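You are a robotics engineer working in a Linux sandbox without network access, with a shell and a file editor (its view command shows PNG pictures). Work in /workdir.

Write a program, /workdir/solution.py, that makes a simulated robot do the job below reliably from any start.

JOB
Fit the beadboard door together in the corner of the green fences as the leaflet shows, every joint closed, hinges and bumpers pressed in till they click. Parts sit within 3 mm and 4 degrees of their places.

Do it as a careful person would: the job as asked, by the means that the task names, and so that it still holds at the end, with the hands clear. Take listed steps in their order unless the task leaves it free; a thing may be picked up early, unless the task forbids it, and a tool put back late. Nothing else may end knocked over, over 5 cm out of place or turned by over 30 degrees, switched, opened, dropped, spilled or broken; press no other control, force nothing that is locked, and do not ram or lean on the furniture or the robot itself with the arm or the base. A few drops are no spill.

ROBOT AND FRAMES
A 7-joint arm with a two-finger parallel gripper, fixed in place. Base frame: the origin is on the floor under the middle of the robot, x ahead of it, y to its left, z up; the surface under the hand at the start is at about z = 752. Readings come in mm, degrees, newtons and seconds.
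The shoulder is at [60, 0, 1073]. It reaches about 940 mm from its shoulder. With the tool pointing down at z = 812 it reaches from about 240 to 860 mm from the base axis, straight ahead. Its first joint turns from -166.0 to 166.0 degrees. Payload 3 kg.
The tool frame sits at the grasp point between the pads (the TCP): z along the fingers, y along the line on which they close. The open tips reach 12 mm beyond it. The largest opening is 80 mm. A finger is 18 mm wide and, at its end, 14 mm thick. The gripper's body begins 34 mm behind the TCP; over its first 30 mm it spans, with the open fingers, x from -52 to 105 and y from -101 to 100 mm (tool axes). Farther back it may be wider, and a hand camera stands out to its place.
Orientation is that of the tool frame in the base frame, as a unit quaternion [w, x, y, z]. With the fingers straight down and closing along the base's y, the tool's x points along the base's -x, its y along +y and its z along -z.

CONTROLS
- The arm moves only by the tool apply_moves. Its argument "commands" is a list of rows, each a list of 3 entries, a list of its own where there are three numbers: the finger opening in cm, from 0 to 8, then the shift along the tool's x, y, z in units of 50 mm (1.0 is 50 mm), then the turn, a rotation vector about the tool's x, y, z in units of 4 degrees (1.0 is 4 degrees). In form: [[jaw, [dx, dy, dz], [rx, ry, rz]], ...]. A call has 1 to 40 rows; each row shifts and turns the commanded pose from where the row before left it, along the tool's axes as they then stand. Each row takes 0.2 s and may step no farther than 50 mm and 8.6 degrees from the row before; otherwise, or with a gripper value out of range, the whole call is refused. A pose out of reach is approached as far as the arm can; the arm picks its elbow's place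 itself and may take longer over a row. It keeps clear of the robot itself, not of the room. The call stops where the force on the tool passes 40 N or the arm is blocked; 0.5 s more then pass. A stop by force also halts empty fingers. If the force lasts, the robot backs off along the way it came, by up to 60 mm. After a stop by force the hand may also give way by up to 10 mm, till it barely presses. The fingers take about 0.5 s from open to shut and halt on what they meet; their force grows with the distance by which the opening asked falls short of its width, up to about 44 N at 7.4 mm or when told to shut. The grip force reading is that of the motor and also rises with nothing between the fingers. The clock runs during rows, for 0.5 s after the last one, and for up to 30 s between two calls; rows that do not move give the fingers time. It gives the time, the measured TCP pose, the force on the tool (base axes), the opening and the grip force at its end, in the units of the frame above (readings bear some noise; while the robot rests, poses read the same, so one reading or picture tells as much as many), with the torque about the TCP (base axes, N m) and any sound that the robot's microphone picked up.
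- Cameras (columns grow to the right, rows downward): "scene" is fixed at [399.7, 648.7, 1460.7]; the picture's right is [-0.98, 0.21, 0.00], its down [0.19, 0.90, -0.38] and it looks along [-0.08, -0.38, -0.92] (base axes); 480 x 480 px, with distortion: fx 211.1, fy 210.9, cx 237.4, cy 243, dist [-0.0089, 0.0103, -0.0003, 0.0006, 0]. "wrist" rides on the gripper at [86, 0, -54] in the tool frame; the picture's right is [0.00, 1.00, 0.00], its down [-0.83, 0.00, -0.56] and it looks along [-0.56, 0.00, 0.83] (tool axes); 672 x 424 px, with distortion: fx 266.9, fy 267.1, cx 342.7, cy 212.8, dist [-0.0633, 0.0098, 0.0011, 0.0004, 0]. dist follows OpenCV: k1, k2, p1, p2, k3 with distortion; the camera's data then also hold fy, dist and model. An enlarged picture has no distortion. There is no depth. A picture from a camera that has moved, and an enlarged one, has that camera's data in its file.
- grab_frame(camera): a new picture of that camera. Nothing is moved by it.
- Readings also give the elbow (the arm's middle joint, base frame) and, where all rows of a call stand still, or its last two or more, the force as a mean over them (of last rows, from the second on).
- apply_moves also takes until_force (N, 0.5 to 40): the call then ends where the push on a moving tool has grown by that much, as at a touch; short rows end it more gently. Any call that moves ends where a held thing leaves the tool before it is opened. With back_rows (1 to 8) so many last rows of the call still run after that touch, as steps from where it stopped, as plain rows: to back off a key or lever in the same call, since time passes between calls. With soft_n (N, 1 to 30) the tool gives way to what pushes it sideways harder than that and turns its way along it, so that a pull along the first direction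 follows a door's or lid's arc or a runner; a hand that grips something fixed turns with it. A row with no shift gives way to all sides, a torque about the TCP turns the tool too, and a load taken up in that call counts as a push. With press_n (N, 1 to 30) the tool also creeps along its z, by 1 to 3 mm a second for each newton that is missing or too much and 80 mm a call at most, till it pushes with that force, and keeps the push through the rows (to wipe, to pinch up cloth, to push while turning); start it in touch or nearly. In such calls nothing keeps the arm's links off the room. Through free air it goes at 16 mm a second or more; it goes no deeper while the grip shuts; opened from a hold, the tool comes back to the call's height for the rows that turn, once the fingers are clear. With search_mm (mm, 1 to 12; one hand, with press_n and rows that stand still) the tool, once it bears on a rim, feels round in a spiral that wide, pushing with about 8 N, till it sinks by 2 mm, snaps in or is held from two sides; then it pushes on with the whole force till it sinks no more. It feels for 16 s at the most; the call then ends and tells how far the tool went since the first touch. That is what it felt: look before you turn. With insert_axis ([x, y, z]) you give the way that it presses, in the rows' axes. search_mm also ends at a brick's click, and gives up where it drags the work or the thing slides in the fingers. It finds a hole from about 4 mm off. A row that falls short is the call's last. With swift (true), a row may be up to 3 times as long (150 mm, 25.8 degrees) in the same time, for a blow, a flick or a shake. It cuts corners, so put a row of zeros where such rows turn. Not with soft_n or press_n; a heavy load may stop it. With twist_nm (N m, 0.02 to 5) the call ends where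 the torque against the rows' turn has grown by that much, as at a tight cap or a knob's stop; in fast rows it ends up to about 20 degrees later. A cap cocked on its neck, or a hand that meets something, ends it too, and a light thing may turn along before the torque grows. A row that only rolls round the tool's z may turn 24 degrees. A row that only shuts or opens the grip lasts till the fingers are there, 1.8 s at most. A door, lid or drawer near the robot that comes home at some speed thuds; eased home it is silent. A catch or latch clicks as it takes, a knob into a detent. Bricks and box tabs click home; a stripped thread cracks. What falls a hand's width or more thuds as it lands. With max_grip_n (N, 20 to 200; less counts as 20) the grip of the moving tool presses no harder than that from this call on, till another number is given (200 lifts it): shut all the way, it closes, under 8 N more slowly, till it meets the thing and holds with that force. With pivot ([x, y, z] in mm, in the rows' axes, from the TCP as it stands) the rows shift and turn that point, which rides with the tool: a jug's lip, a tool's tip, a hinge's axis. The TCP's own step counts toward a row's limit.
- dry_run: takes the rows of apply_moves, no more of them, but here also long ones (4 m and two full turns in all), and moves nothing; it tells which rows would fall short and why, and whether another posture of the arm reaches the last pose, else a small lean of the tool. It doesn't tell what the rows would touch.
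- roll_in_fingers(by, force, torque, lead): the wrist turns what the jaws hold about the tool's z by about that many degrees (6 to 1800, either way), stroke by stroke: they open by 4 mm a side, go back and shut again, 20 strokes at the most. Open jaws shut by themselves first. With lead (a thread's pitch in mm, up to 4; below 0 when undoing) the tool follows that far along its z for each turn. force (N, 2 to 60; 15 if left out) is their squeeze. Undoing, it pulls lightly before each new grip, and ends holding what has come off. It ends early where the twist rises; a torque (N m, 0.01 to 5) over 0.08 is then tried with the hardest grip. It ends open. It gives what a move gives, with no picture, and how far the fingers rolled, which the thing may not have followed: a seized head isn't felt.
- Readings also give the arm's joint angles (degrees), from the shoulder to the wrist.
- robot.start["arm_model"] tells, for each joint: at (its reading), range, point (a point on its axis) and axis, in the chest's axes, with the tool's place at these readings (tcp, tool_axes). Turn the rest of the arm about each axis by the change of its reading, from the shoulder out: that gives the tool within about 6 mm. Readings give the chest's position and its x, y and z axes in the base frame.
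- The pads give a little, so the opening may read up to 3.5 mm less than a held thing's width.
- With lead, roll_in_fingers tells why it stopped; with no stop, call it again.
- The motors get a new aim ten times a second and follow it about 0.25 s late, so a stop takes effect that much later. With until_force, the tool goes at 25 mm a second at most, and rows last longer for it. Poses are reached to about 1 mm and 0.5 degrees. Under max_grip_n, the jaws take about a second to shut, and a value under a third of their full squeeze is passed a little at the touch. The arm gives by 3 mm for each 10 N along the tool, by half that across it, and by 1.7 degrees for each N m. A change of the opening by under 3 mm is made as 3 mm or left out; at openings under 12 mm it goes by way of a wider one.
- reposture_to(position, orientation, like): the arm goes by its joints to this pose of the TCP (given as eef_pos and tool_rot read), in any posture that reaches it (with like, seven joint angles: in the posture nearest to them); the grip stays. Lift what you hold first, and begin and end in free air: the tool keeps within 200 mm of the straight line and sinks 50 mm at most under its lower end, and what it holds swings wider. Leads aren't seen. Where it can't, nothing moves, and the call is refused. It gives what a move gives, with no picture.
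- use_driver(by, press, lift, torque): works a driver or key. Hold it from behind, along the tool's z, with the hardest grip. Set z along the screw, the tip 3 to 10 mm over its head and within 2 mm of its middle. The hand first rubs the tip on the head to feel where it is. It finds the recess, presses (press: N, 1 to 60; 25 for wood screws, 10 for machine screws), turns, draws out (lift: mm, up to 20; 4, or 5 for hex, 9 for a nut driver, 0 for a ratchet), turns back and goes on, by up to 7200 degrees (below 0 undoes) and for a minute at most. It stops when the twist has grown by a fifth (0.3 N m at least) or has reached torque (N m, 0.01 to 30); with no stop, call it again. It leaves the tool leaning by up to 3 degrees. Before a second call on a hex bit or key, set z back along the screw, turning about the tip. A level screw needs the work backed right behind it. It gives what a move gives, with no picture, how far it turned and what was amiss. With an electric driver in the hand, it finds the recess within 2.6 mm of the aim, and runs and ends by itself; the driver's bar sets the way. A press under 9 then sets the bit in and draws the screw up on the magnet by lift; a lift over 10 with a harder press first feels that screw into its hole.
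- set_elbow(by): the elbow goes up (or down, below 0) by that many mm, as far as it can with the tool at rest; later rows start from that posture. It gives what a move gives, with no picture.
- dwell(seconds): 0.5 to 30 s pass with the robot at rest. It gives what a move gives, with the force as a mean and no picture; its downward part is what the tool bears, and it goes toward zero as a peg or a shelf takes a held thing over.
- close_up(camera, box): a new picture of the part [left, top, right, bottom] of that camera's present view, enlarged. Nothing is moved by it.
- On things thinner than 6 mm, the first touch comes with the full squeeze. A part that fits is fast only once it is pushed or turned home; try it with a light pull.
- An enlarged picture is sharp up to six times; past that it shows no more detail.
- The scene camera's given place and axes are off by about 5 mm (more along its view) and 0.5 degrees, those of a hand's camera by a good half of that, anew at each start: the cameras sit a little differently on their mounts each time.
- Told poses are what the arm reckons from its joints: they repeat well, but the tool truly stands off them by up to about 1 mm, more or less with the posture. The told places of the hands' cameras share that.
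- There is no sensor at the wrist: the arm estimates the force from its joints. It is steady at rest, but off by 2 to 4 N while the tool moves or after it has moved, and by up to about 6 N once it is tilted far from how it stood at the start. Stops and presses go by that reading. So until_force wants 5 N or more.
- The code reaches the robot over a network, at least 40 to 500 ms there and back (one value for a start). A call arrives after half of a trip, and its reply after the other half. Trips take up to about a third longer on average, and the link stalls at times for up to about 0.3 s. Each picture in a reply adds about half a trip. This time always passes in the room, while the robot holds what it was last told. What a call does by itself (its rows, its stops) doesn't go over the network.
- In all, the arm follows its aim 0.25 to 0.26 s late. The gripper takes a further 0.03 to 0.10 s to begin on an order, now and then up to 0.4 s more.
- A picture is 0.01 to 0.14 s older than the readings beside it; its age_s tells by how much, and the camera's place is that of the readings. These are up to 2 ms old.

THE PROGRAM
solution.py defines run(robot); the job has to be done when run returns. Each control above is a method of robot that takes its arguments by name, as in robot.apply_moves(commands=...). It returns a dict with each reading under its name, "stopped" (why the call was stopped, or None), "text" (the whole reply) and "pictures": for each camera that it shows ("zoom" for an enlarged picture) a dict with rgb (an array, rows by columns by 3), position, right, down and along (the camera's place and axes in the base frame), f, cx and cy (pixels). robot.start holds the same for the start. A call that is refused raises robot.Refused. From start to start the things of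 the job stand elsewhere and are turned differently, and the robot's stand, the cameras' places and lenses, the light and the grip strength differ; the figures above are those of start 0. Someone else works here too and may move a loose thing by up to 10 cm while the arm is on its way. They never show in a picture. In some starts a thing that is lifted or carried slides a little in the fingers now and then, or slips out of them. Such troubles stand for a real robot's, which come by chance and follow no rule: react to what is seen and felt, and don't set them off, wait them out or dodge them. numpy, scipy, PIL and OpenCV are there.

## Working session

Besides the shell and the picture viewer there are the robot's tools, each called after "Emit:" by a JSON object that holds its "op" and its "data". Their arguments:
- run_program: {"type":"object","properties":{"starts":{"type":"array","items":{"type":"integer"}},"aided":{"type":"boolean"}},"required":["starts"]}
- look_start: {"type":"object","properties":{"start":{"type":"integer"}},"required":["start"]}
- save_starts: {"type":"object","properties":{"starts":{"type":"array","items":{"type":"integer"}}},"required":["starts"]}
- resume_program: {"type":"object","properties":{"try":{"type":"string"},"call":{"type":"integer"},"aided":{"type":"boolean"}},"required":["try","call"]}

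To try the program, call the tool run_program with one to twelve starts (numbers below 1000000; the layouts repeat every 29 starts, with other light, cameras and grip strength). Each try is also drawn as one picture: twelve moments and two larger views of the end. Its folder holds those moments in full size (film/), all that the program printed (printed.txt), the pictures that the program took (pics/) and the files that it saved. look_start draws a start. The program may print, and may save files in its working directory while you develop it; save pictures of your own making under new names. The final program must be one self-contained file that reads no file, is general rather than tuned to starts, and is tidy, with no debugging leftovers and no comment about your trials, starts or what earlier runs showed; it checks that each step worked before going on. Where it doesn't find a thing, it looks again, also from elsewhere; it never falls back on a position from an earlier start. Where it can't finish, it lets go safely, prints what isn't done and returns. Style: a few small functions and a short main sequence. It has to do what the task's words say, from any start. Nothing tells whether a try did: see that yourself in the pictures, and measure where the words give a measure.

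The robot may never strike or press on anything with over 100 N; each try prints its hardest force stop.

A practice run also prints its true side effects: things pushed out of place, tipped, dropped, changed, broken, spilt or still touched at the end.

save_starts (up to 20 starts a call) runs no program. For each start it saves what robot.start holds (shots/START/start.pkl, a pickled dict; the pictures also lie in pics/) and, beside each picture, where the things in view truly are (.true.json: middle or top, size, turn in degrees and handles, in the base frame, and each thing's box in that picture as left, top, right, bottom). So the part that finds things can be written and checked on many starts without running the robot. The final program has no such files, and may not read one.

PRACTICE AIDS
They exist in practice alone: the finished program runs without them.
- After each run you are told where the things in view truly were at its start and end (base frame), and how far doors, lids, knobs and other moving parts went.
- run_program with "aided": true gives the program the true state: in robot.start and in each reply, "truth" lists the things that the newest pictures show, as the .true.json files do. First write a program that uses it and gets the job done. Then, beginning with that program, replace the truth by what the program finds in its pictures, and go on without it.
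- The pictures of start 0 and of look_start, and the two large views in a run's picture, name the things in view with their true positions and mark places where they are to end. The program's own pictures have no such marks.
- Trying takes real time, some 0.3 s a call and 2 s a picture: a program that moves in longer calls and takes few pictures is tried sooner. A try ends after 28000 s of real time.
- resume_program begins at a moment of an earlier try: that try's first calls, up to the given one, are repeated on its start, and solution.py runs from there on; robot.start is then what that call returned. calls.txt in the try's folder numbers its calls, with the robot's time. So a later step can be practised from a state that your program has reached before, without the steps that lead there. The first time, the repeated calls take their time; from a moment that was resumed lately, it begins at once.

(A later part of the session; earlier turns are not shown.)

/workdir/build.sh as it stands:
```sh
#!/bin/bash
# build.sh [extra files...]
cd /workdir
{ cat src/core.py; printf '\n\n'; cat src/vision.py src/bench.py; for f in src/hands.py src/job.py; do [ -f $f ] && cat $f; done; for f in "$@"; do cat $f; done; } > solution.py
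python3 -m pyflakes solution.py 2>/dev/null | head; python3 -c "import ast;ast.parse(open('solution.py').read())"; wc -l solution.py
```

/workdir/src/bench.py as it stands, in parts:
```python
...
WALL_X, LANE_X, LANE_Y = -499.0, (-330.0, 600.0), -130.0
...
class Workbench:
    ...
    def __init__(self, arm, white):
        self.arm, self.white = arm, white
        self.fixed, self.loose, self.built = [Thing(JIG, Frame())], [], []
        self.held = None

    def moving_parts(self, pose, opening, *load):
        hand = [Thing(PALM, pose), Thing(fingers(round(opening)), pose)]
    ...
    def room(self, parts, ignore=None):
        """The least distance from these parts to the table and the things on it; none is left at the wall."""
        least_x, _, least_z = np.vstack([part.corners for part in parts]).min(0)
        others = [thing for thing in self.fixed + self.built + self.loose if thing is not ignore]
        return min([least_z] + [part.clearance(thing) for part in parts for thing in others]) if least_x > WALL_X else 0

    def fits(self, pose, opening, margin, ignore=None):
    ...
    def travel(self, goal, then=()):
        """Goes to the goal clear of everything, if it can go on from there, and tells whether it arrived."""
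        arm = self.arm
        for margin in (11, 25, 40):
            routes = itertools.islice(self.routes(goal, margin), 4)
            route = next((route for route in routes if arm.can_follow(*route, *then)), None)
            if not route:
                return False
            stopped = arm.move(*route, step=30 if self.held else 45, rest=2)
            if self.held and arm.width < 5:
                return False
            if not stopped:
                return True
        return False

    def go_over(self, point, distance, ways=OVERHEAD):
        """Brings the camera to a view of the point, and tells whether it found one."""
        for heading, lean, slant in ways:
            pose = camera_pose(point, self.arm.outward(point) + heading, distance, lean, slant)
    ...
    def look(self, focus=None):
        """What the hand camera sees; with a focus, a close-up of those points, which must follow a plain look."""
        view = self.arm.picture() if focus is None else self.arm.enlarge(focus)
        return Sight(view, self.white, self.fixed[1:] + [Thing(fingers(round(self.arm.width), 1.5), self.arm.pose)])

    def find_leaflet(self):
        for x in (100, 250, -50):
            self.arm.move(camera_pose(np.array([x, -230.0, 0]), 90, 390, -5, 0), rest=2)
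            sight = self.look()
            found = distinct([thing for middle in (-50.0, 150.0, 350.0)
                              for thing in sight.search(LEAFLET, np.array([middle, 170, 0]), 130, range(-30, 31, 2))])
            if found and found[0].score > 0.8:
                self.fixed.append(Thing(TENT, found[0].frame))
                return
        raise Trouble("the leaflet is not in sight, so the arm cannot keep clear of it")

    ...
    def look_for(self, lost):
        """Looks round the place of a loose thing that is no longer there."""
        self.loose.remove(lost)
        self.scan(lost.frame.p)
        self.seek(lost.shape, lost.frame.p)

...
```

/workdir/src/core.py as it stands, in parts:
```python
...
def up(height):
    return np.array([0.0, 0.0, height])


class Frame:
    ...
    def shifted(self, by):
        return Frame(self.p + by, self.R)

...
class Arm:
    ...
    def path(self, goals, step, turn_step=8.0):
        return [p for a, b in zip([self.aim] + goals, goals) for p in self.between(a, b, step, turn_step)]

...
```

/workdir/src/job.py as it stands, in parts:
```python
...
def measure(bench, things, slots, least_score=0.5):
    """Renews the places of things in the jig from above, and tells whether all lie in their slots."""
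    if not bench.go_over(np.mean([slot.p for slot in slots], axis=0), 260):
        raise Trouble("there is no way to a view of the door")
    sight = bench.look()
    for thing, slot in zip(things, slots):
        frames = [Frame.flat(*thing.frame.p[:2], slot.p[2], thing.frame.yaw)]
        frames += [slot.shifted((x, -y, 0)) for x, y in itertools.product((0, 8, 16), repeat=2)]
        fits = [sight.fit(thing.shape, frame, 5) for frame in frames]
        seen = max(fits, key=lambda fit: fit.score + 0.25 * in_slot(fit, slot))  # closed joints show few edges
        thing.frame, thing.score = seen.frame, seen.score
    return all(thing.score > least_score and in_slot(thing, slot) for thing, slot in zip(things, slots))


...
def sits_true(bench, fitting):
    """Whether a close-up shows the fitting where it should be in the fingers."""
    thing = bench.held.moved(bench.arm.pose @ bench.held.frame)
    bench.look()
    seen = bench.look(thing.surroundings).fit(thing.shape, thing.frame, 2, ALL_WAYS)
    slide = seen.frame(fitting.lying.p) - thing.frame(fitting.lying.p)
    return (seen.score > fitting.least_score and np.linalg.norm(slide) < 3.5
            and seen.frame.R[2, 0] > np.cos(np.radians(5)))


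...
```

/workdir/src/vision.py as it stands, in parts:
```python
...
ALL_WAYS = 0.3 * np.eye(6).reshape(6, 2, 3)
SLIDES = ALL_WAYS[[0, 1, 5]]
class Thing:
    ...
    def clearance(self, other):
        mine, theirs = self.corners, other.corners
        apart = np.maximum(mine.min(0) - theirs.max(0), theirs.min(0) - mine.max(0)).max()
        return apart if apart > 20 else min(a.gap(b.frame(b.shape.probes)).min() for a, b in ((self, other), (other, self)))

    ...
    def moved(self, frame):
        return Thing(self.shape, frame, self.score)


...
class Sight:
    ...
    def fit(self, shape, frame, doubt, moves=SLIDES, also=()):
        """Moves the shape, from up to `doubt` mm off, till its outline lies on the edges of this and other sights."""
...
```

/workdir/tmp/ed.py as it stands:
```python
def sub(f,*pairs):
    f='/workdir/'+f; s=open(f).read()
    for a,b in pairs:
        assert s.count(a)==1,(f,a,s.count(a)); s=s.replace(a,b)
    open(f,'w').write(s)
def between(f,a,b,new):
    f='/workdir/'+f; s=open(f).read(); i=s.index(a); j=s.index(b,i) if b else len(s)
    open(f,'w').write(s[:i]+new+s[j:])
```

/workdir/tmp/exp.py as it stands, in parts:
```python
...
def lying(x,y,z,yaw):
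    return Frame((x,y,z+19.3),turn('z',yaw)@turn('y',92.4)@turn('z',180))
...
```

```bash
cd /workdir; cat tmp/ov.py; ls runs/033_start18/ov_*lineup*; python3 - <<'E'
import cv2,glob,numpy as np
fs=sorted(glob.glob('/workdir/runs/033_start18/ov_*lineup*'))[2:4]+sorted(glob.glob('/workdir/runs/033_start16/ov_*lineup*'))[4:6]
ims=[cv2.imread(f) for f in fs]
cv2.imwrite('/workdir/tmp/m1.png',np.vstack([np.hstack(ims[:2]),np.hstack(ims[2:])]))
E
```

```text
import sys; sys.path.insert(0,'/workdir/tmp')
from dev import *
import os
# ov.py dir pattern cols [width]
if os.path.exists('/workdir/tmp/m1.png'): os.remove('/workdir/tmp/m1.png')
fs=[f for p in sys.argv[2].split(',') for d in sorted(glob.glob('/workdir/runs/'+sys.argv[1])) for f in sorted(glob.glob(d+'/'+p))]; c=int(sys.argv[3]); w=int(sys.argv[4]) if len(sys.argv)>4 else 672
ims=[]
for f in fs:
    im=cv2.imread(f)[:,:,::-1]; im=cv2.resize(im,(w,int(w*im.shape[0]/im.shape[1])),interpolation=cv2.INTER_AREA); cv2.putText(im,f.split('runs/')[1][4:40],(3,14),0,.45,(255,255,0)); ims.append(im)
save('/workdir/tmp/m1.png',tile(ims,c)); print(len(ims))
runs/033_start18/ov_023_lineup.jpg
runs/033_start18/ov_027_lineup.jpg
runs/033_start18/ov_031_lineup.jpg
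runs/033_start18/ov_036_lineup.jpg
runs/033_start18/ov_041_lineup.jpg
runs/033_start18/ov_046_lineup.jpg
runs/033_start18/ov_051_lineup.jpg
runs/033_start18/ov_056_lineup.jpg
```

View /workdir/tmp/m1.png

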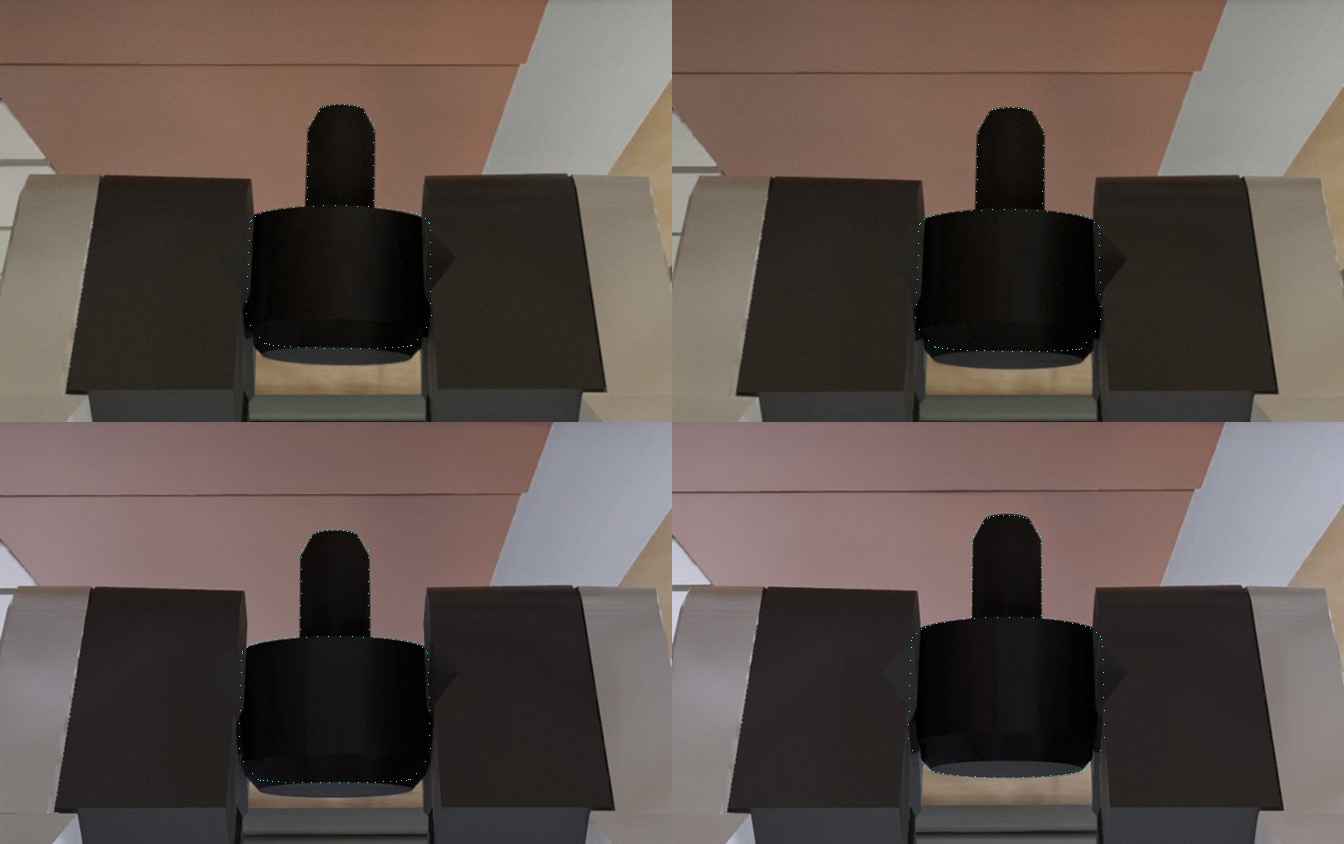

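```bash
cd /workdir; grep -n -A12 "n 256" runs/033_start21/log.txt | cut -c1-220 | head -30; python3 - <<'E'
import cv2,glob,numpy as np
fs=sorted(glob.glob('/workdir/runs/033_start21/ov_*gone*'))[:1]+sorted(glob.glob('/workdir/runs/033_start21/ov_*seek*'))[:1]
ims=[cv2.imread(f) for f in fs]
cv2.imwrite('/workdir/tmp/m1.png',np.hstack(ims))
E
```

```text
48:== slat 4 n 256 t 377.0
49-  drag slat (-50.4 -166.3 0.0 y1.2) [-152.    0.    0.] [-24. -18.   0.]
50-  NOT there slat score 0.54 (-49.8 -166.2 0.0 y1.3) 0.82 was (-50.4 -166.3 0.0 y1.2) T(-51.0 -167.1 4.9 y1 t0)
51-  scan [ -50. -166.    0.] ['slat 0.98 (-50.5 -166.4 0.0 y1.2)', 'rail 0.89 (-194.1 -213.2 0.0 y5.5)']
52-  SEEK slat [ -50. -166.    0.] ['0.98 (-50.5 -166.4 0.0 y1.2) T(-51.0 -167.1 4.9 y1 t0)'] cpu 2 n 272
53-  drag slat (-50.5 -166.4 0.0 y1.2) [-152.    0.    0.] [-24. -18.   0.]
54-  NOT there slat score 0.55 (-50.0 -166.3 0.0 y1.3) 0.81 was (-50.5 -166.4 0.0 y1.2) T(-51.0 -167.1 4.9 y1 t0)
55-  scan [ -50. -166.    0.] ['slat 0.97 (-50.5 -166.4 0.0 y1.2)', 'rail 0.89 (-194.1 -213.2 0.0 y5.5)']
56-  SEEK slat [ -50. -166.    0.] ['0.97 (-50.5 -166.4 0.0 y1.2) T(-51.0 -167.1 4.9 y1 t0)'] cpu 2 n 289
57-  drag slat (-50.5 -166.4 0.0 y1.2) [-152.    0.    0.] [-24. -18.   0.]
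58-  NOT there slat score 0.55 (-50.0 -166.2 0.0 y1.3) 0.82 was (-50.5 -166.4 0.0 y1.2) T(-51.0 -167.1 4.9 y1 t0)
59-  scan [ -51. -166.    0.] ['slat 0.96 (-50.5 -166.1 0.0 y1.2)', 'rail 0.90 (-194.2 -213.0 0.0 y5.5)']
60-  SEEK slat [ -51. -166.    0.] ['0.96 (-50.5 -166.1 0.0 y1.2) T(-51.0 -167.1 4.9 y1 t0)'] cpu 2 n 305Traceback (most recent call last):
  File "<stdin>", line 4, in <module>
    return _nx.concatenate(arrs, 1, dtype=dtype, casting=casting)
           ~~~~~~~~~~~~~~~^^^^^^^^^^^^^^^^^^^^^^^^^^^^^^^^^^^^^^^
ValueError: all the input array dimensions except for the concatenation axis must match exactly, but along dimension 0, the array at index 0 has size 424 and the array at index 1 has size 422
```

View /workdir/tmp/m1.png

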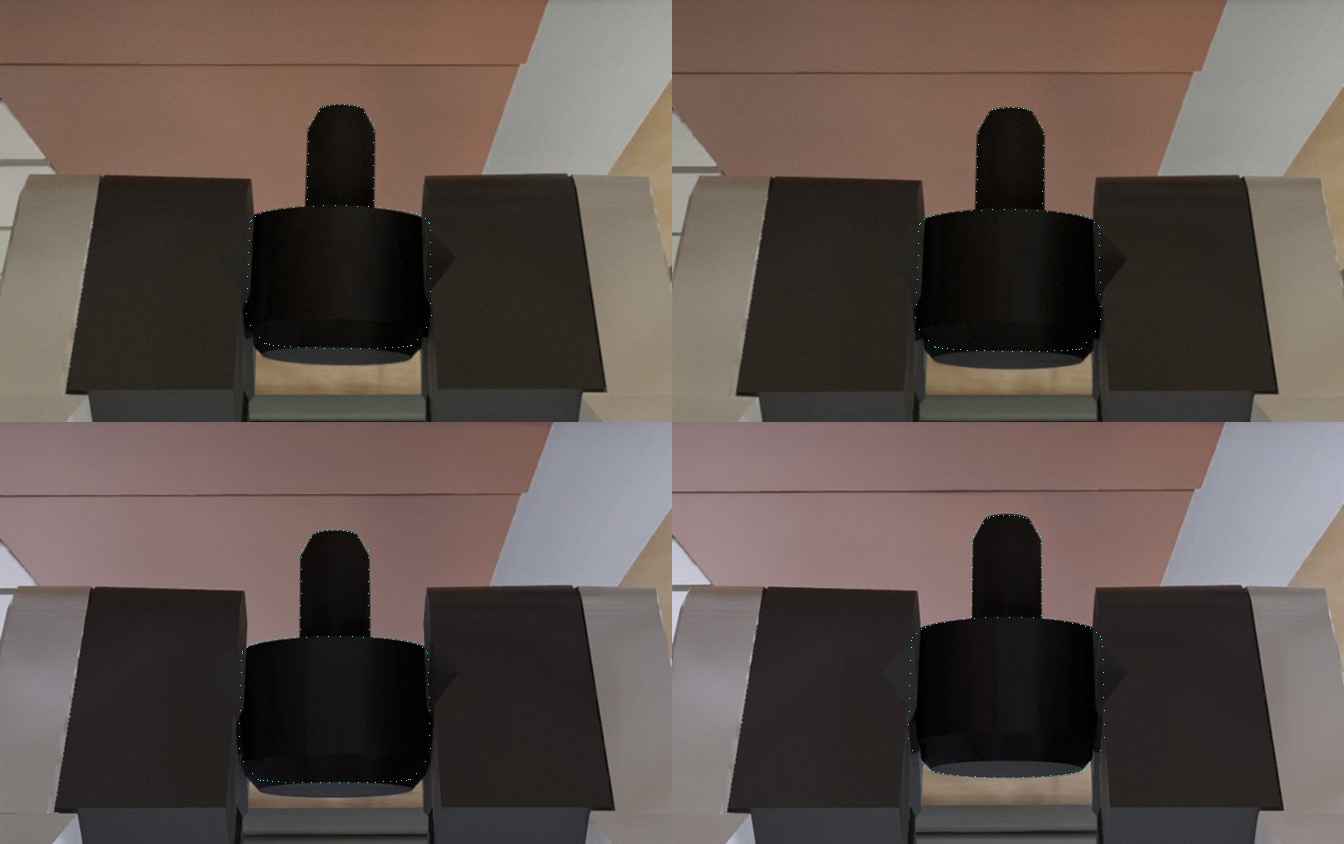

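```bash
cd /workdir; cp $(ls runs/033_start21/ov_*gone* | head -1) tmp/m1.jpg; python3 -c "
import cv2; cv2.imwrite('/workdir/tmp/m1.png',cv2.imread('/workdir/tmp/m1.jpg'))"
```

```text
(no output)
```

View /workdir/tmp/m1.png

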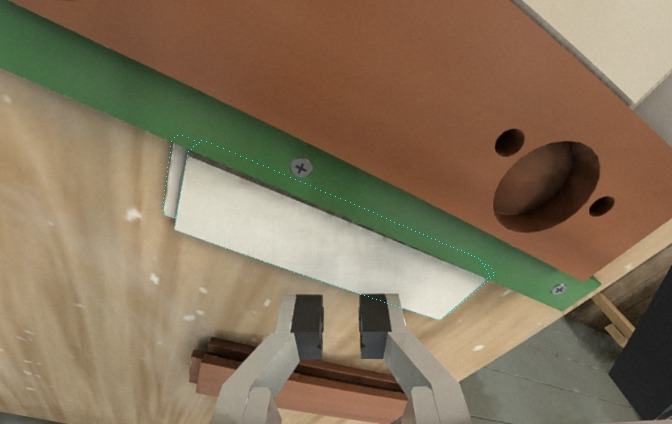

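```bash
cd /workdir; cat > tmp/e1.py <<'E'
import sys; sys.path.insert(0,'/workdir/tmp')
from ed import *
sub('src/bench.py',
("        self.held = None\n\n    def moving_parts","        self.held = self.missed = None\n\n    def others(self, thing):\n        return [other for other in self.fixed + self.built + self.loose if other is not thing]\n\n    def moving_parts"),
("""        others = [thing for thing in self.fixed + self.built + self.loose if thing is not ignore]
        return min([least_z] + [part.clearance(thing) for part in parts for thing in others]) if least_x > WALL_X else 0
""","""        if least_x <= WALL_X:
            return 0
        return min([least_z] + [part.clearance(thing) for part in parts for thing in self.others(ignore)])
"""),
("""        sight = self.look()
        for moves in (SLIDES, ALL_WAYS):
""","""        sight = self.look()
        sight.blockers += [other.moved(other.frame.shifted(up(-1.5))) for other in self.others(thing)]
        for moves in (SLIDES, ALL_WAYS):
"""),
("""                return True
        self.look_for(thing)
        return False""","""                return True
        missed, self.missed = self.missed, thing
        if missed and missed.shape is thing.shape and np.linalg.norm(missed.frame.p - thing.frame.p) < 2:
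            return True  # it has been found at this very place since, so the view from here is merely poor
        self.look_for(thing)
        return False"""))
sub('src/job.py',
("""    seen = bench.look(thing.surroundings).fit(thing.shape, thing.frame, 2, ALL_WAYS)
    slide = seen.frame(fitting.lying.p) - thing.frame(fitting.lying.p)
    return (seen.score > fitting.least_score and np.linalg.norm(slide) < 3.5
            and seen.frame.R[2, 0] > np.cos(np.radians(5)))
""","""    sight = bench.look(thing.surroundings)
    seen = sight.fit(thing.shape, thing.frame, 2, ALL_WAYS)
    right, down, away = (seen.frame(fitting.lying.p) - thing.frame(fitting.lying.p)) @ sight.view.camera.R
    return (seen.score > fitting.least_score and np.hypot(right, down) < 3.5 and abs(away) < 9
            and seen.frame.R[2, 0] > np.cos(np.radians(7)))
"""))
E
python3 tmp/e1.py; grep -h "measured" runs/02[79]*/log.txt runs/033*/log.txt | grep False | cut -c1-150 | head -40
```

```text
  measured False closing stile 0.87 (252.8 -139.7 12.0 y-179.9) T(253.2 -140.6 19.9 y180 t0)
  measured False closing stile 1.00 (254.9 -132.1 12.0 y-179.2) T(254.8 -130.9 20.7 y-179 t0)
  measured False closing stile 0.98 (255.7 -132.6 12.0 y-178.9) T(255.5 -131.6 20.7 y-179 t0)
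  measured False hinge stile 0.49 (27.0 -129.4 12.0 y-0.1) T(26.4 -128.9 20.7 y0 t0)
  measured False rail 0.37 (140.5 -26.3 12.0 y-90.0) T(139.5 -25.6 20.7 y-90 t0)
  measured False rail 0.41 (141.3 -231.7 12.0 y90.1) T(140.3 -231.4 20.7 y90 t0)
  measured False closing stile 0.64 (256.4 -129.8 12.0 y178.0) T(252.6 -128.8 20.7 y-180 t0)
  measured False closing stile 0.48 (256.4 -131.4 12.0 y179.2) T(263.0 -130.4 19.6 y-177 t0)
  measured False closing stile 0.51 (257.1 -131.2 12.0 y179.1) T(263.0 -130.4 19.6 y-177 t0)
  measured False closing stile 0.99 (262.7 -131.2 12.0 y-176.7) T(263.0 -130.4 19.6 y-177 t0)
  measured False closing stile 0.98 (263.3 -131.2 12.0 y-176.6) T(263.0 -130.4 19.6 y-177 t0)
  measured False closing stile 1.00 (282.5 -129.5 12.0 y-179.9) T(282.6 -129.9 20.5 y180 t0)
  measured False closing stile 1.00 (282.5 -129.7 12.0 y-179.9) T(282.6 -129.9 20.5 y180 t0)
  measured False closing stile 1.00 (282.7 -129.7 12.0 y-179.9) T(282.6 -129.9 20.5 y180 t0)
  measured False closing stile 1.00 (283.0 -129.8 12.0 y-179.9) T(283.6 -129.9 20.5 y180 t0)
  measured False closing stile 1.00 (283.2 -129.5 12.0 y-179.9) T(283.6 -129.9 20.5 y180 t0)
  measured False closing stile 1.00 (283.3 -129.8 12.0 y-180.0) T(283.6 -129.9 20.5 y180 t0)
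  measured False closing stile 1.00 (281.6 -129.6 12.0 y-179.9) T(281.6 -129.9 20.5 y180 t0)
  measured False closing stile 1.00 (281.5 -129.6 12.0 y-179.9) T(281.6 -129.9 20.5 y180 t0)
  measured False closing stile 1.00 (281.6 -129.7 12.0 y-179.9) T(281.6 -129.9 20.5 y180 t0)
  measured False hinge stile 0.65 (23.0 -130.1 12.0 y1.8) T(27.6 -129.5 21.2 y-0 t0)
  measured False rail 0.37 (138.8 -26.8 12.0 y-89.9) T(140.8 -26.3 21.2 y-90 t0)
  measured False rail 0.37 (141.4 -232.0 12.0 y90.1) T(140.0 -232.1 21.2 y90 t0)
  measured False closing stile 0.55 (252.6 -129.9 12.0 y-179.9) T(253.2 -130.3 21.2 y180 t0)
  measured False hinge stile 0.50 (27.3 -130.1 12.0 y0.1) T(27.6 -129.5 21.2 y-0 t0)
  measured False rail 0.42 (141.0 -27.1 12.0 y-90.0) T(140.8 -26.3 21.2 y-90 t0)
  measured False rail 0.41 (139.3 -231.9 12.0 y90.1) T(140.0 -232.1 21.2 y90 t0)
  measured False closing stile 0.74 (256.6 -129.5 12.0 y-177.8) T(253.9 -129.6 21.2 y180 t0)
  measured False hinge stile 0.51 (27.0 -129.8 12.0 y-0.0) T(26.0 -129.6 19.8 y0 t0)
  measured False rail 0.38 (141.2 -26.0 12.0 y-89.9) T(138.7 -25.9 19.8 y-90 t0)
  measured False rail 0.41 (142.3 -232.0 12.0 y90.1) T(139.5 -230.9 19.8 y90 t0)
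  measured False closing stile 0.60 (253.2 -129.2 12.0 y-179.7) T(251.5 -127.9 19.8 y-180 t0)
```

```bash
cd /workdir; cat > tmp/e1.py <<'E'
import sys; sys.path.insert(0,'/workdir/tmp')
from ed import *
sub('src/job.py',
("        fits = [sight.fit(thing.shape, frame, 5) for frame in frames]\n","        fits = [sight.fit(thing.shape, frame, 5) for frame in frames] + [sight.fit(thing.shape, slot, 1)]\n"))
E
python3 tmp/e1.py; ./build.sh tmp/dbg.py; rm -rf runs/025* runs/026* runs/028*
```

```text
1559 solution.py
```

Emit:
{"op": "run_program", "data": {"starts": [21,22,23,24,25,26,27,28], "aided": true}}

```text
start 21: the program ran to its end; ended at 926 s after 642 calls; force stops 0; side effects: none; picture: runs/034_start21/film.png
truly, at the start (base frame, mm): hinge stile middle [240.0, 574.0, 749.0], turned -38.0 degrees; closing stile middle [621.0, 396.0, 749.0], turned 43.0 degrees; door rail middle [76.0, 564.0, 749.0], turned -40.0 degrees; door rail middle [558.0, 148.0, 749.0], turned 105.0 degrees; beadboard slat middle [40.0, 640.0, 746.0], turned -45.0 degrees; beadboard slat middle [639.0, 48.0, 746.0], turned -45.0 degrees; beadboard slat middle [181.0, 784.0, 746.0], turned -80.0 degrees; beadboard slat middle [-31.0, 725.0, 746.0], turned 106.0 degrees; press-in hinge middle [749.0, 28.0, 758.0], turned 165.0 degrees; press-in hinge middle [808.0, 170.0, 758.0], turned -127.0 degrees; door bumper middle [378.0, 109.0, 746.0], turned -11.0 degrees; door bumper middle [771.0, 370.0, 746.0], turned -86.0 degrees; bumper holder middle [635.0, -41.0, 748.0], turned 45.0 degrees
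truly, at the end (base frame, mm): hinge stile middle [291.0, 466.0, 761.0], turned -45.0 degrees; closing stile middle [451.0, 306.0, 761.0], turned 135.0 degrees; door rail middle [299.0, 313.0, 761.0], turned 45.0 degrees; door rail middle [444.0, 459.0, 761.0], turned -135.0 degrees; beadboard slat middle [326.0, 431.0, 765.0], turned -45.0 degrees; beadboard slat middle [386.0, 371.0, 765.0], turned -45.0 degrees; beadboard slat middle [416.0, 341.0, 765.0], turned 135.0 degrees; beadboard slat middle [356.0, 401.0, 765.0], turned -45.0 degrees; press-in hinge middle [235.0, 416.0, 801.0], turned -44.0 degrees; press-in hinge middle [341.0, 522.0, 801.0], turned -44.0 degrees; door bumper middle [380.0, 218.0, 771.0], turned -30.0 degrees; door bumper middle [538.0, 377.0, 771.0], turned -154.0 degrees; door leaflet middle [608.0, 673.0, 873.0], turned -38.0 degrees
The door is fitted together.

start 22: the program ran to its end; ended at 977 s after 559 calls; force stops 0; side effects: none; picture: runs/034_start22/film.png
truly, at the start (base frame, mm): hinge stile middle [554.0, 282.0, 749.0], turned -95.0 degrees; closing stile middle [503.0, -189.0, 749.0], turned 92.0 degrees; door rail middle [550.0, 371.0, 749.0], turned -92.0 degrees; door rail middle [522.0, -283.0, 749.0], turned 83.0 degrees; beadboard slat middle [506.0, 455.0, 746.0], turned -97.0 degrees; beadboard slat middle [465.0, -358.0, 746.0], turned -90.0 degrees; beadboard slat middle [508.0, 583.0, 746.0], turned -146.0 degrees; beadboard slat middle [810.0, 410.0, 746.0], turned 11.0 degrees; press-in hinge middle [568.0, -449.0, 758.0], turned -40.0 degrees; press-in hinge middle [721.0, -250.0, 758.0], turned 49.0 degrees
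truly, at the end (base frame, mm): hinge stile middle [535.0, 173.0, 761.0], turned -90.0 degrees; closing stile middle [535.0, -52.0, 761.0], turned 90.0 degrees; door rail middle [638.0, 60.0, 761.0], turned -180.0 degrees; door rail middle [433.0, 60.0, 761.0], turned 0.0 degrees; beadboard slat middle [535.0, 82.0, 765.0], turned 90.0 degrees; beadboard slat middle [535.0, 39.0, 765.0], turned -90.0 degrees; beadboard slat middle [535.0, 124.0, 765.0], turned 90.0 degrees; beadboard slat middle [535.0, -4.0, 765.0], turned -90.0 degrees; press-in hinge middle [460.0, 178.0, 801.0], turned -89.0 degrees; press-in hinge middle [610.0, 178.0, 801.0], turned -90.0 degrees; door bumper middle [423.0, -64.0, 771.0], turned -75.0 degrees; door bumper middle [647.0, -64.0, 771.0], turned 165.0 degrees; door leaflet middle [868.0, 52.0, 873.0], turned -85.0 degrees
The door is fitted together.

start 23: the program ran to its end; ended at 1010 s after 656 calls; force stops 0; side effects: none; picture: runs/034_start23/film.png
truly, at the start (base frame, mm): hinge stile middle [295.0, 620.0, 749.0], turned 127.0 degrees; closing stile middle [612.0, 282.0, 749.0], turned 136.0 degrees; door rail middle [106.0, 566.0, 749.0], turned -40.0 degrees; door rail middle [581.0, 125.0, 749.0], turned 126.0 degrees; beadboard slat middle [47.0, 616.0, 746.0], turned -45.0 degrees; beadboard slat middle [655.0, 65.0, 746.0], turned -46.0 degrees; beadboard slat middle [246.0, 840.0, 746.0], turned 47.0 degrees; beadboard slat middle [-61.0, 708.0, 746.0], turned 99.0 degrees; press-in hinge middle [766.0, 12.0, 758.0], turned -52.0 degrees; press-in hinge middle [828.0, 289.0, 758.0], turned -27.0 degrees; door bumper middle [455.0, 106.0, 746.0], turned -85.0 degrees; door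 bumper middle [497.0, 21.0, 746.0], turned 126.0 degrees
truly, at the end (base frame, mm): hinge stile middle [291.0, 466.0, 761.0], turned -45.0 degrees; closing stile middle [451.0, 306.0, 761.0], turned 135.0 degrees; door rail middle [444.0, 459.0, 761.0], turned -135.0 degrees; door rail middle [299.0, 313.0, 761.0], turned 45.0 degrees; beadboard slat middle [326.0, 432.0, 765.0], turned -45.0 degrees; beadboard slat middle [356.0, 402.0, 765.0], turned 135.0 degrees; beadboard slat middle [416.0, 341.0, 765.0], turned -45.0 degrees; beadboard slat middle [386.0, 371.0, 765.0], turned 135.0 degrees; press-in hinge middle [341.0, 522.0, 801.0], turned -45.0 degrees; press-in hinge middle [235.0, 416.0, 801.0], turned -45.0 degrees; door bumper middle [380.0, 218.0, 771.0], turned -29.0 degrees; door bumper middle [538.0, 377.0, 771.0], turned -150.0 degrees; door leaflet middle [714.0, 613.0, 873.0], turned -46.0 degrees
The door is fitted together.

start 24: the program ran to its end; ended at 1236 s after 834 calls; force stops 5, the hardest at 43 N; side effects: none; picture: runs/034_start24/film.png
truly, at the start (base frame, mm): hinge stile middle [333.0, 447.0, 749.0], turned -45.0 degrees; closing stile middle [666.0, 112.0, 749.0], turned 131.0 degrees; door rail middle [249.0, 485.0, 749.0], turned -35.0 degrees; door rail middle [709.0, 33.0, 749.0], turned 137.0 degrees; beadboard slat middle [156.0, 529.0, 746.0], turned -51.0 degrees; beadboard slat middle [764.0, -29.0, 746.0], turned -48.0 degrees; beadboard slat middle [435.0, 665.0, 746.0], turned -162.0 degrees; beadboard slat middle [152.0, 683.0, 746.0], turned 116.0 degrees; press-in hinge middle [824.0, 250.0, 758.0], turned 35.0 degrees; press-in hinge middle [918.0, 144.0, 758.0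], turned 21.0 degrees; door bumper middle [656.0, -81.0, 746.0], turned 64.0 degrees; door bumper middle [914.0, -137.0, 746.0], turned 68.0 degrees
truly, at the end (base frame, mm): hinge stile middle [433.0, 395.0, 761.0], turned -45.0 degrees; closing stile middle [592.0, 235.0, 761.0], turned 135.0 degrees; door rail middle [585.0, 388.0, 761.0], turned -135.0 degrees; door rail middle [440.0, 243.0, 761.0], turned 45.0 degrees; beadboard slat middle [467.0, 361.0, 765.0], turned 135.0 degrees; beadboard slat middle [558.0, 270.0, 765.0], turned 135.0 degrees; beadboard slat middle [497.0, 331.0, 765.0], turned 135.0 degrees; beadboard slat middle [527.0, 300.0, 765.0], turned -45.0 degrees; press-in hinge middle [483.0, 451.0, 801.0], turned -45.0 degrees; press-in hinge middle [377.0, 345.0, 801.0], turned -45.0 degrees; door bumper middle [521.0, 148.0, 771.0], turned -30.0 degrees; door bumper middle [680.0, 306.0, 771.0], turned -119.0 degrees; door leaflet middle [822.0, 551.0, 873.0], turned -38.0 degrees
The door is fitted together.

start 25: the program ran to its end; ended at 1224 s after 650 calls; force stops 0; side effects: none; picture: runs/034_start25/film.png
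truly, at the start (base frame, mm): hinge stile middle [375.0, 615.0, 749.0], turned -53.0 degrees; closing stile middle [600.0, 186.0, 749.0], turned 136.0 degrees; door rail middle [215.0, 598.0, 749.0], turned -49.0 degrees; door rail middle [628.0, 97.0, 749.0], turned 138.0 degrees; beadboard slat middle [164.0, 687.0, 746.0], turned -30.0 degrees; beadboard slat middle [835.0, 249.0, 746.0], turned -112.0 degrees; beadboard slat middle [347.0, 822.0, 746.0], turned 35.0 degrees; beadboard slat middle [98.0, 786.0, 746.0], turned -32.0 degrees; press-in hinge middle [751.0, 89.0, 758.0], turned -15.0 degrees; press-in hinge middle [729.0, 365.0, 758.0], turned 105.0 degrees
truly, at the end (base frame, mm): hinge stile middle [362.0, 466.0, 761.0], turned -45.0 degrees; closing stile middle [521.0, 306.0, 761.0], turned 135.0 degrees; door rail middle [514.0, 459.0, 761.0], turned -135.0 degrees; door rail middle [369.0, 314.0, 761.0], turned 45.0 degrees; beadboard slat middle [426.0, 402.0, 765.0], turned -45.0 degrees; beadboard slat middle [457.0, 371.0, 765.0], turned 135.0 degrees; beadboard slat middle [487.0, 341.0, 765.0], turned -45.0 degrees; beadboard slat middle [396.0, 432.0, 765.0], turned -45.0 degrees; press-in hinge middle [412.0, 522.0, 801.0], turned -45.0 degrees; press-in hinge middle [306.0, 416.0, 801.0], turned -45.0 degrees; door bumper middle [609.0, 377.0, 771.0], turned -150.0 degrees; door bumper middle [451.0, 218.0, 771.0], turned -31.0 degrees; door leaflet middle [774.0, 559.0, 873.0], turned -47.0 degrees
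The door is fitted together.

start 26: the program ran to its end; ended at 922 s after 617 calls; force stops 0; side effects: none; picture: runs/034_start26/film.png
truly, at the start (base frame, mm): hinge stile middle [275.0, 547.0, 749.0], turned -42.0 degrees; closing stile middle [604.0, 190.0, 749.0], turned 130.0 degrees; door rail middle [183.0, 566.0, 749.0], turned -45.0 degrees; door rail middle [656.0, 113.0, 749.0], turned 140.0 degrees; beadboard slat middle [144.0, 621.0, 746.0], turned -44.0 degrees; beadboard slat middle [726.0, 78.0, 746.0], turned -46.0 degrees; beadboard slat middle [239.0, 808.0, 746.0], turned 32.0 degrees; beadboard slat middle [98.0, 680.0, 746.0], turned -39.0 degrees; press-in hinge middle [828.0, 203.0, 758.0], turned 102.0 degrees; press-in hinge middle [847.0, 55.0, 758.0], turned 145.0 degrees; door bumper middle [773.0, 3.0, 746.0], turned -103.0 degrees; door bumper middle [882.0, 113.0, 746.0], turned -75.0 degrees; bumper holder middle [706.0, -41.0, 748.0], turned 45.0 degrees
truly, at the end (base frame, mm): hinge stile middle [362.0, 466.0, 761.0], turned -45.0 degrees; closing stile middle [521.0, 306.0, 761.0], turned 135.0 degrees; door rail middle [369.0, 313.0, 761.0], turned 45.0 degrees; door rail middle [514.0, 459.0, 761.0], turned -135.0 degrees; beadboard slat middle [487.0, 341.0, 765.0], turned -45.0 degrees; beadboard slat middle [396.0, 432.0, 765.0], turned 135.0 degrees; beadboard slat middle [456.0, 371.0, 765.0], turned -45.0 degrees; beadboard slat middle [426.0, 402.0, 765.0], turned -45.0 degrees; press-in hinge middle [306.0, 416.0, 801.0], turned -45.0 degrees; press-in hinge middle [412.0, 522.0, 801.0], turned -45.0 degrees; door bumper middle [451.0, 218.0, 771.0], turned -58.0 degrees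; door bumper middle [609.0, 377.0, 771.0], turned -150.0 degrees; door leaflet middle [625.0, 706.0, 873.0], turned -26.0 degrees
The door is fitted together.

start 27: the program ran to its end; ended at 1202 s after 773 calls; force stops 4, the hardest at 40 N; side effects: none; picture: runs/034_start27/film.png
truly, at the start (base frame, mm): hinge stile middle [251.0, 567.0, 749.0], turned -43.0 degrees; closing stile middle [617.0, 286.0, 749.0], turned 132.0 degrees; door rail middle [204.0, 646.0, 749.0], turned -52.0 degrees; door rail middle [629.0, 164.0, 749.0], turned 132.0 degrees; beadboard slat middle [86.0, 675.0, 746.0], turned -43.0 degrees; beadboard slat middle [696.0, 123.0, 746.0], turned -47.0 degrees; beadboard slat middle [448.0, 779.0, 746.0], turned 25.0 degrees; beadboard slat middle [35.0, 747.0, 746.0], turned -55.0 degrees; press-in hinge middle [848.0, 59.0, 758.0], turned -83.0 degrees; press-in hinge middle [801.0, 315.0, 758.0], turned -82.0 degrees; door bumper middle [888.0, 179.0, 746.0], turned 142.0 degrees; bumper holder middle [706.0, 30.0, 748.0], turned 45.0 degrees
truly, at the end (base frame, mm): hinge stile middle [362.0, 536.0, 761.0], turned -45.0 degrees; closing stile middle [522.0, 377.0, 761.0], turned 135.0 degrees; door rail middle [515.0, 529.0, 761.0], turned -135.0 degrees; door rail middle [369.0, 384.0, 761.0], turned 45.0 degrees; beadboard slat middle [396.0, 502.0, 765.0], turned -45.0 degrees; beadboard slat middle [457.0, 442.0, 765.0], turned -45.0 degrees; beadboard slat middle [487.0, 411.0, 765.0], turned -45.0 degrees; beadboard slat middle [427.0, 472.0, 765.0], turned 135.0 degrees; press-in hinge middle [412.0, 592.0, 801.0], turned -45.0 degrees; press-in hinge middle [306.0, 486.0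, 801.0], turned -45.0 degrees; door bumper middle [451.0, 289.0, 771.0], turned -60.0 degrees; door bumper middle [609.0, 447.0, 771.0], turned -120.0 degrees; door leaflet middle [802.0, 615.0, 873.0], turned -48.0 degrees
The door is fitted together.

start 28: the program ran to its end; ended at 957 s after 576 calls; force stops 0; side effects: none; picture: runs/034_start28/film.png
truly, at the start (base frame, mm): hinge stile middle [256.0, 439.0, 749.0], turned -41.0 degrees; closing stile middle [603.0, 111.0, 749.0], turned 132.0 degrees; door rail middle [364.0, 727.0, 749.0], turned -128.0 degrees; door rail middle [635.0, 23.0, 749.0], turned 136.0 degrees; beadboard slat middle [122.0, 510.0, 746.0], turned 106.0 degrees; beadboard slat middle [789.0, 46.0, 746.0], turned -53.0 degrees; beadboard slat middle [292.0, 675.0, 746.0], turned 36.0 degrees; beadboard slat middle [63.0, 662.0, 746.0], turned -81.0 degrees; press-in hinge middle [818.0, 238.0, 758.0], turned -96.0 degrees; press-in hinge middle [660.0, 349.0, 758.0], turned -64.0 degrees; door bumper middle [590.0, 185.0, 746.0], turned -66.0 degrees; door bumper middle [730.0, -202.0, 746.0], turned 2.0 degrees
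truly, at the end (base frame, mm): hinge stile middle [362.0, 395.0, 761.0], turned -45.0 degrees; closing stile middle [521.0, 235.0, 761.0], turned 135.0 degrees; door rail middle [369.0, 243.0, 761.0], turned 45.0 degrees; door rail middle [514.0, 388.0, 761.0], turned -135.0 degrees; beadboard slat middle [396.0, 361.0, 765.0], turned -45.0 degrees; beadboard slat middle [457.0, 301.0, 765.0], turned 135.0 degrees; beadboard slat middle [487.0, 270.0, 765.0], turned -45.0 degrees; beadboard slat middle [426.0, 331.0, 765.0], turned 135.0 degrees; press-in hinge middle [411.0, 451.0, 801.0], turned -44.0 degrees; press-in hinge middle [305.0, 345.0, 801.0], turned -45.0 degrees; door bumper middle [609.0, 306.0, 771.0], turned -120.0 degrees; door bumper middle [451.0, 148.0, 771.0], turned -60.0 degrees; door leaflet middle [689.0, 578.0, 873.0], turned -42.0 degrees
The door is fitted together.
```

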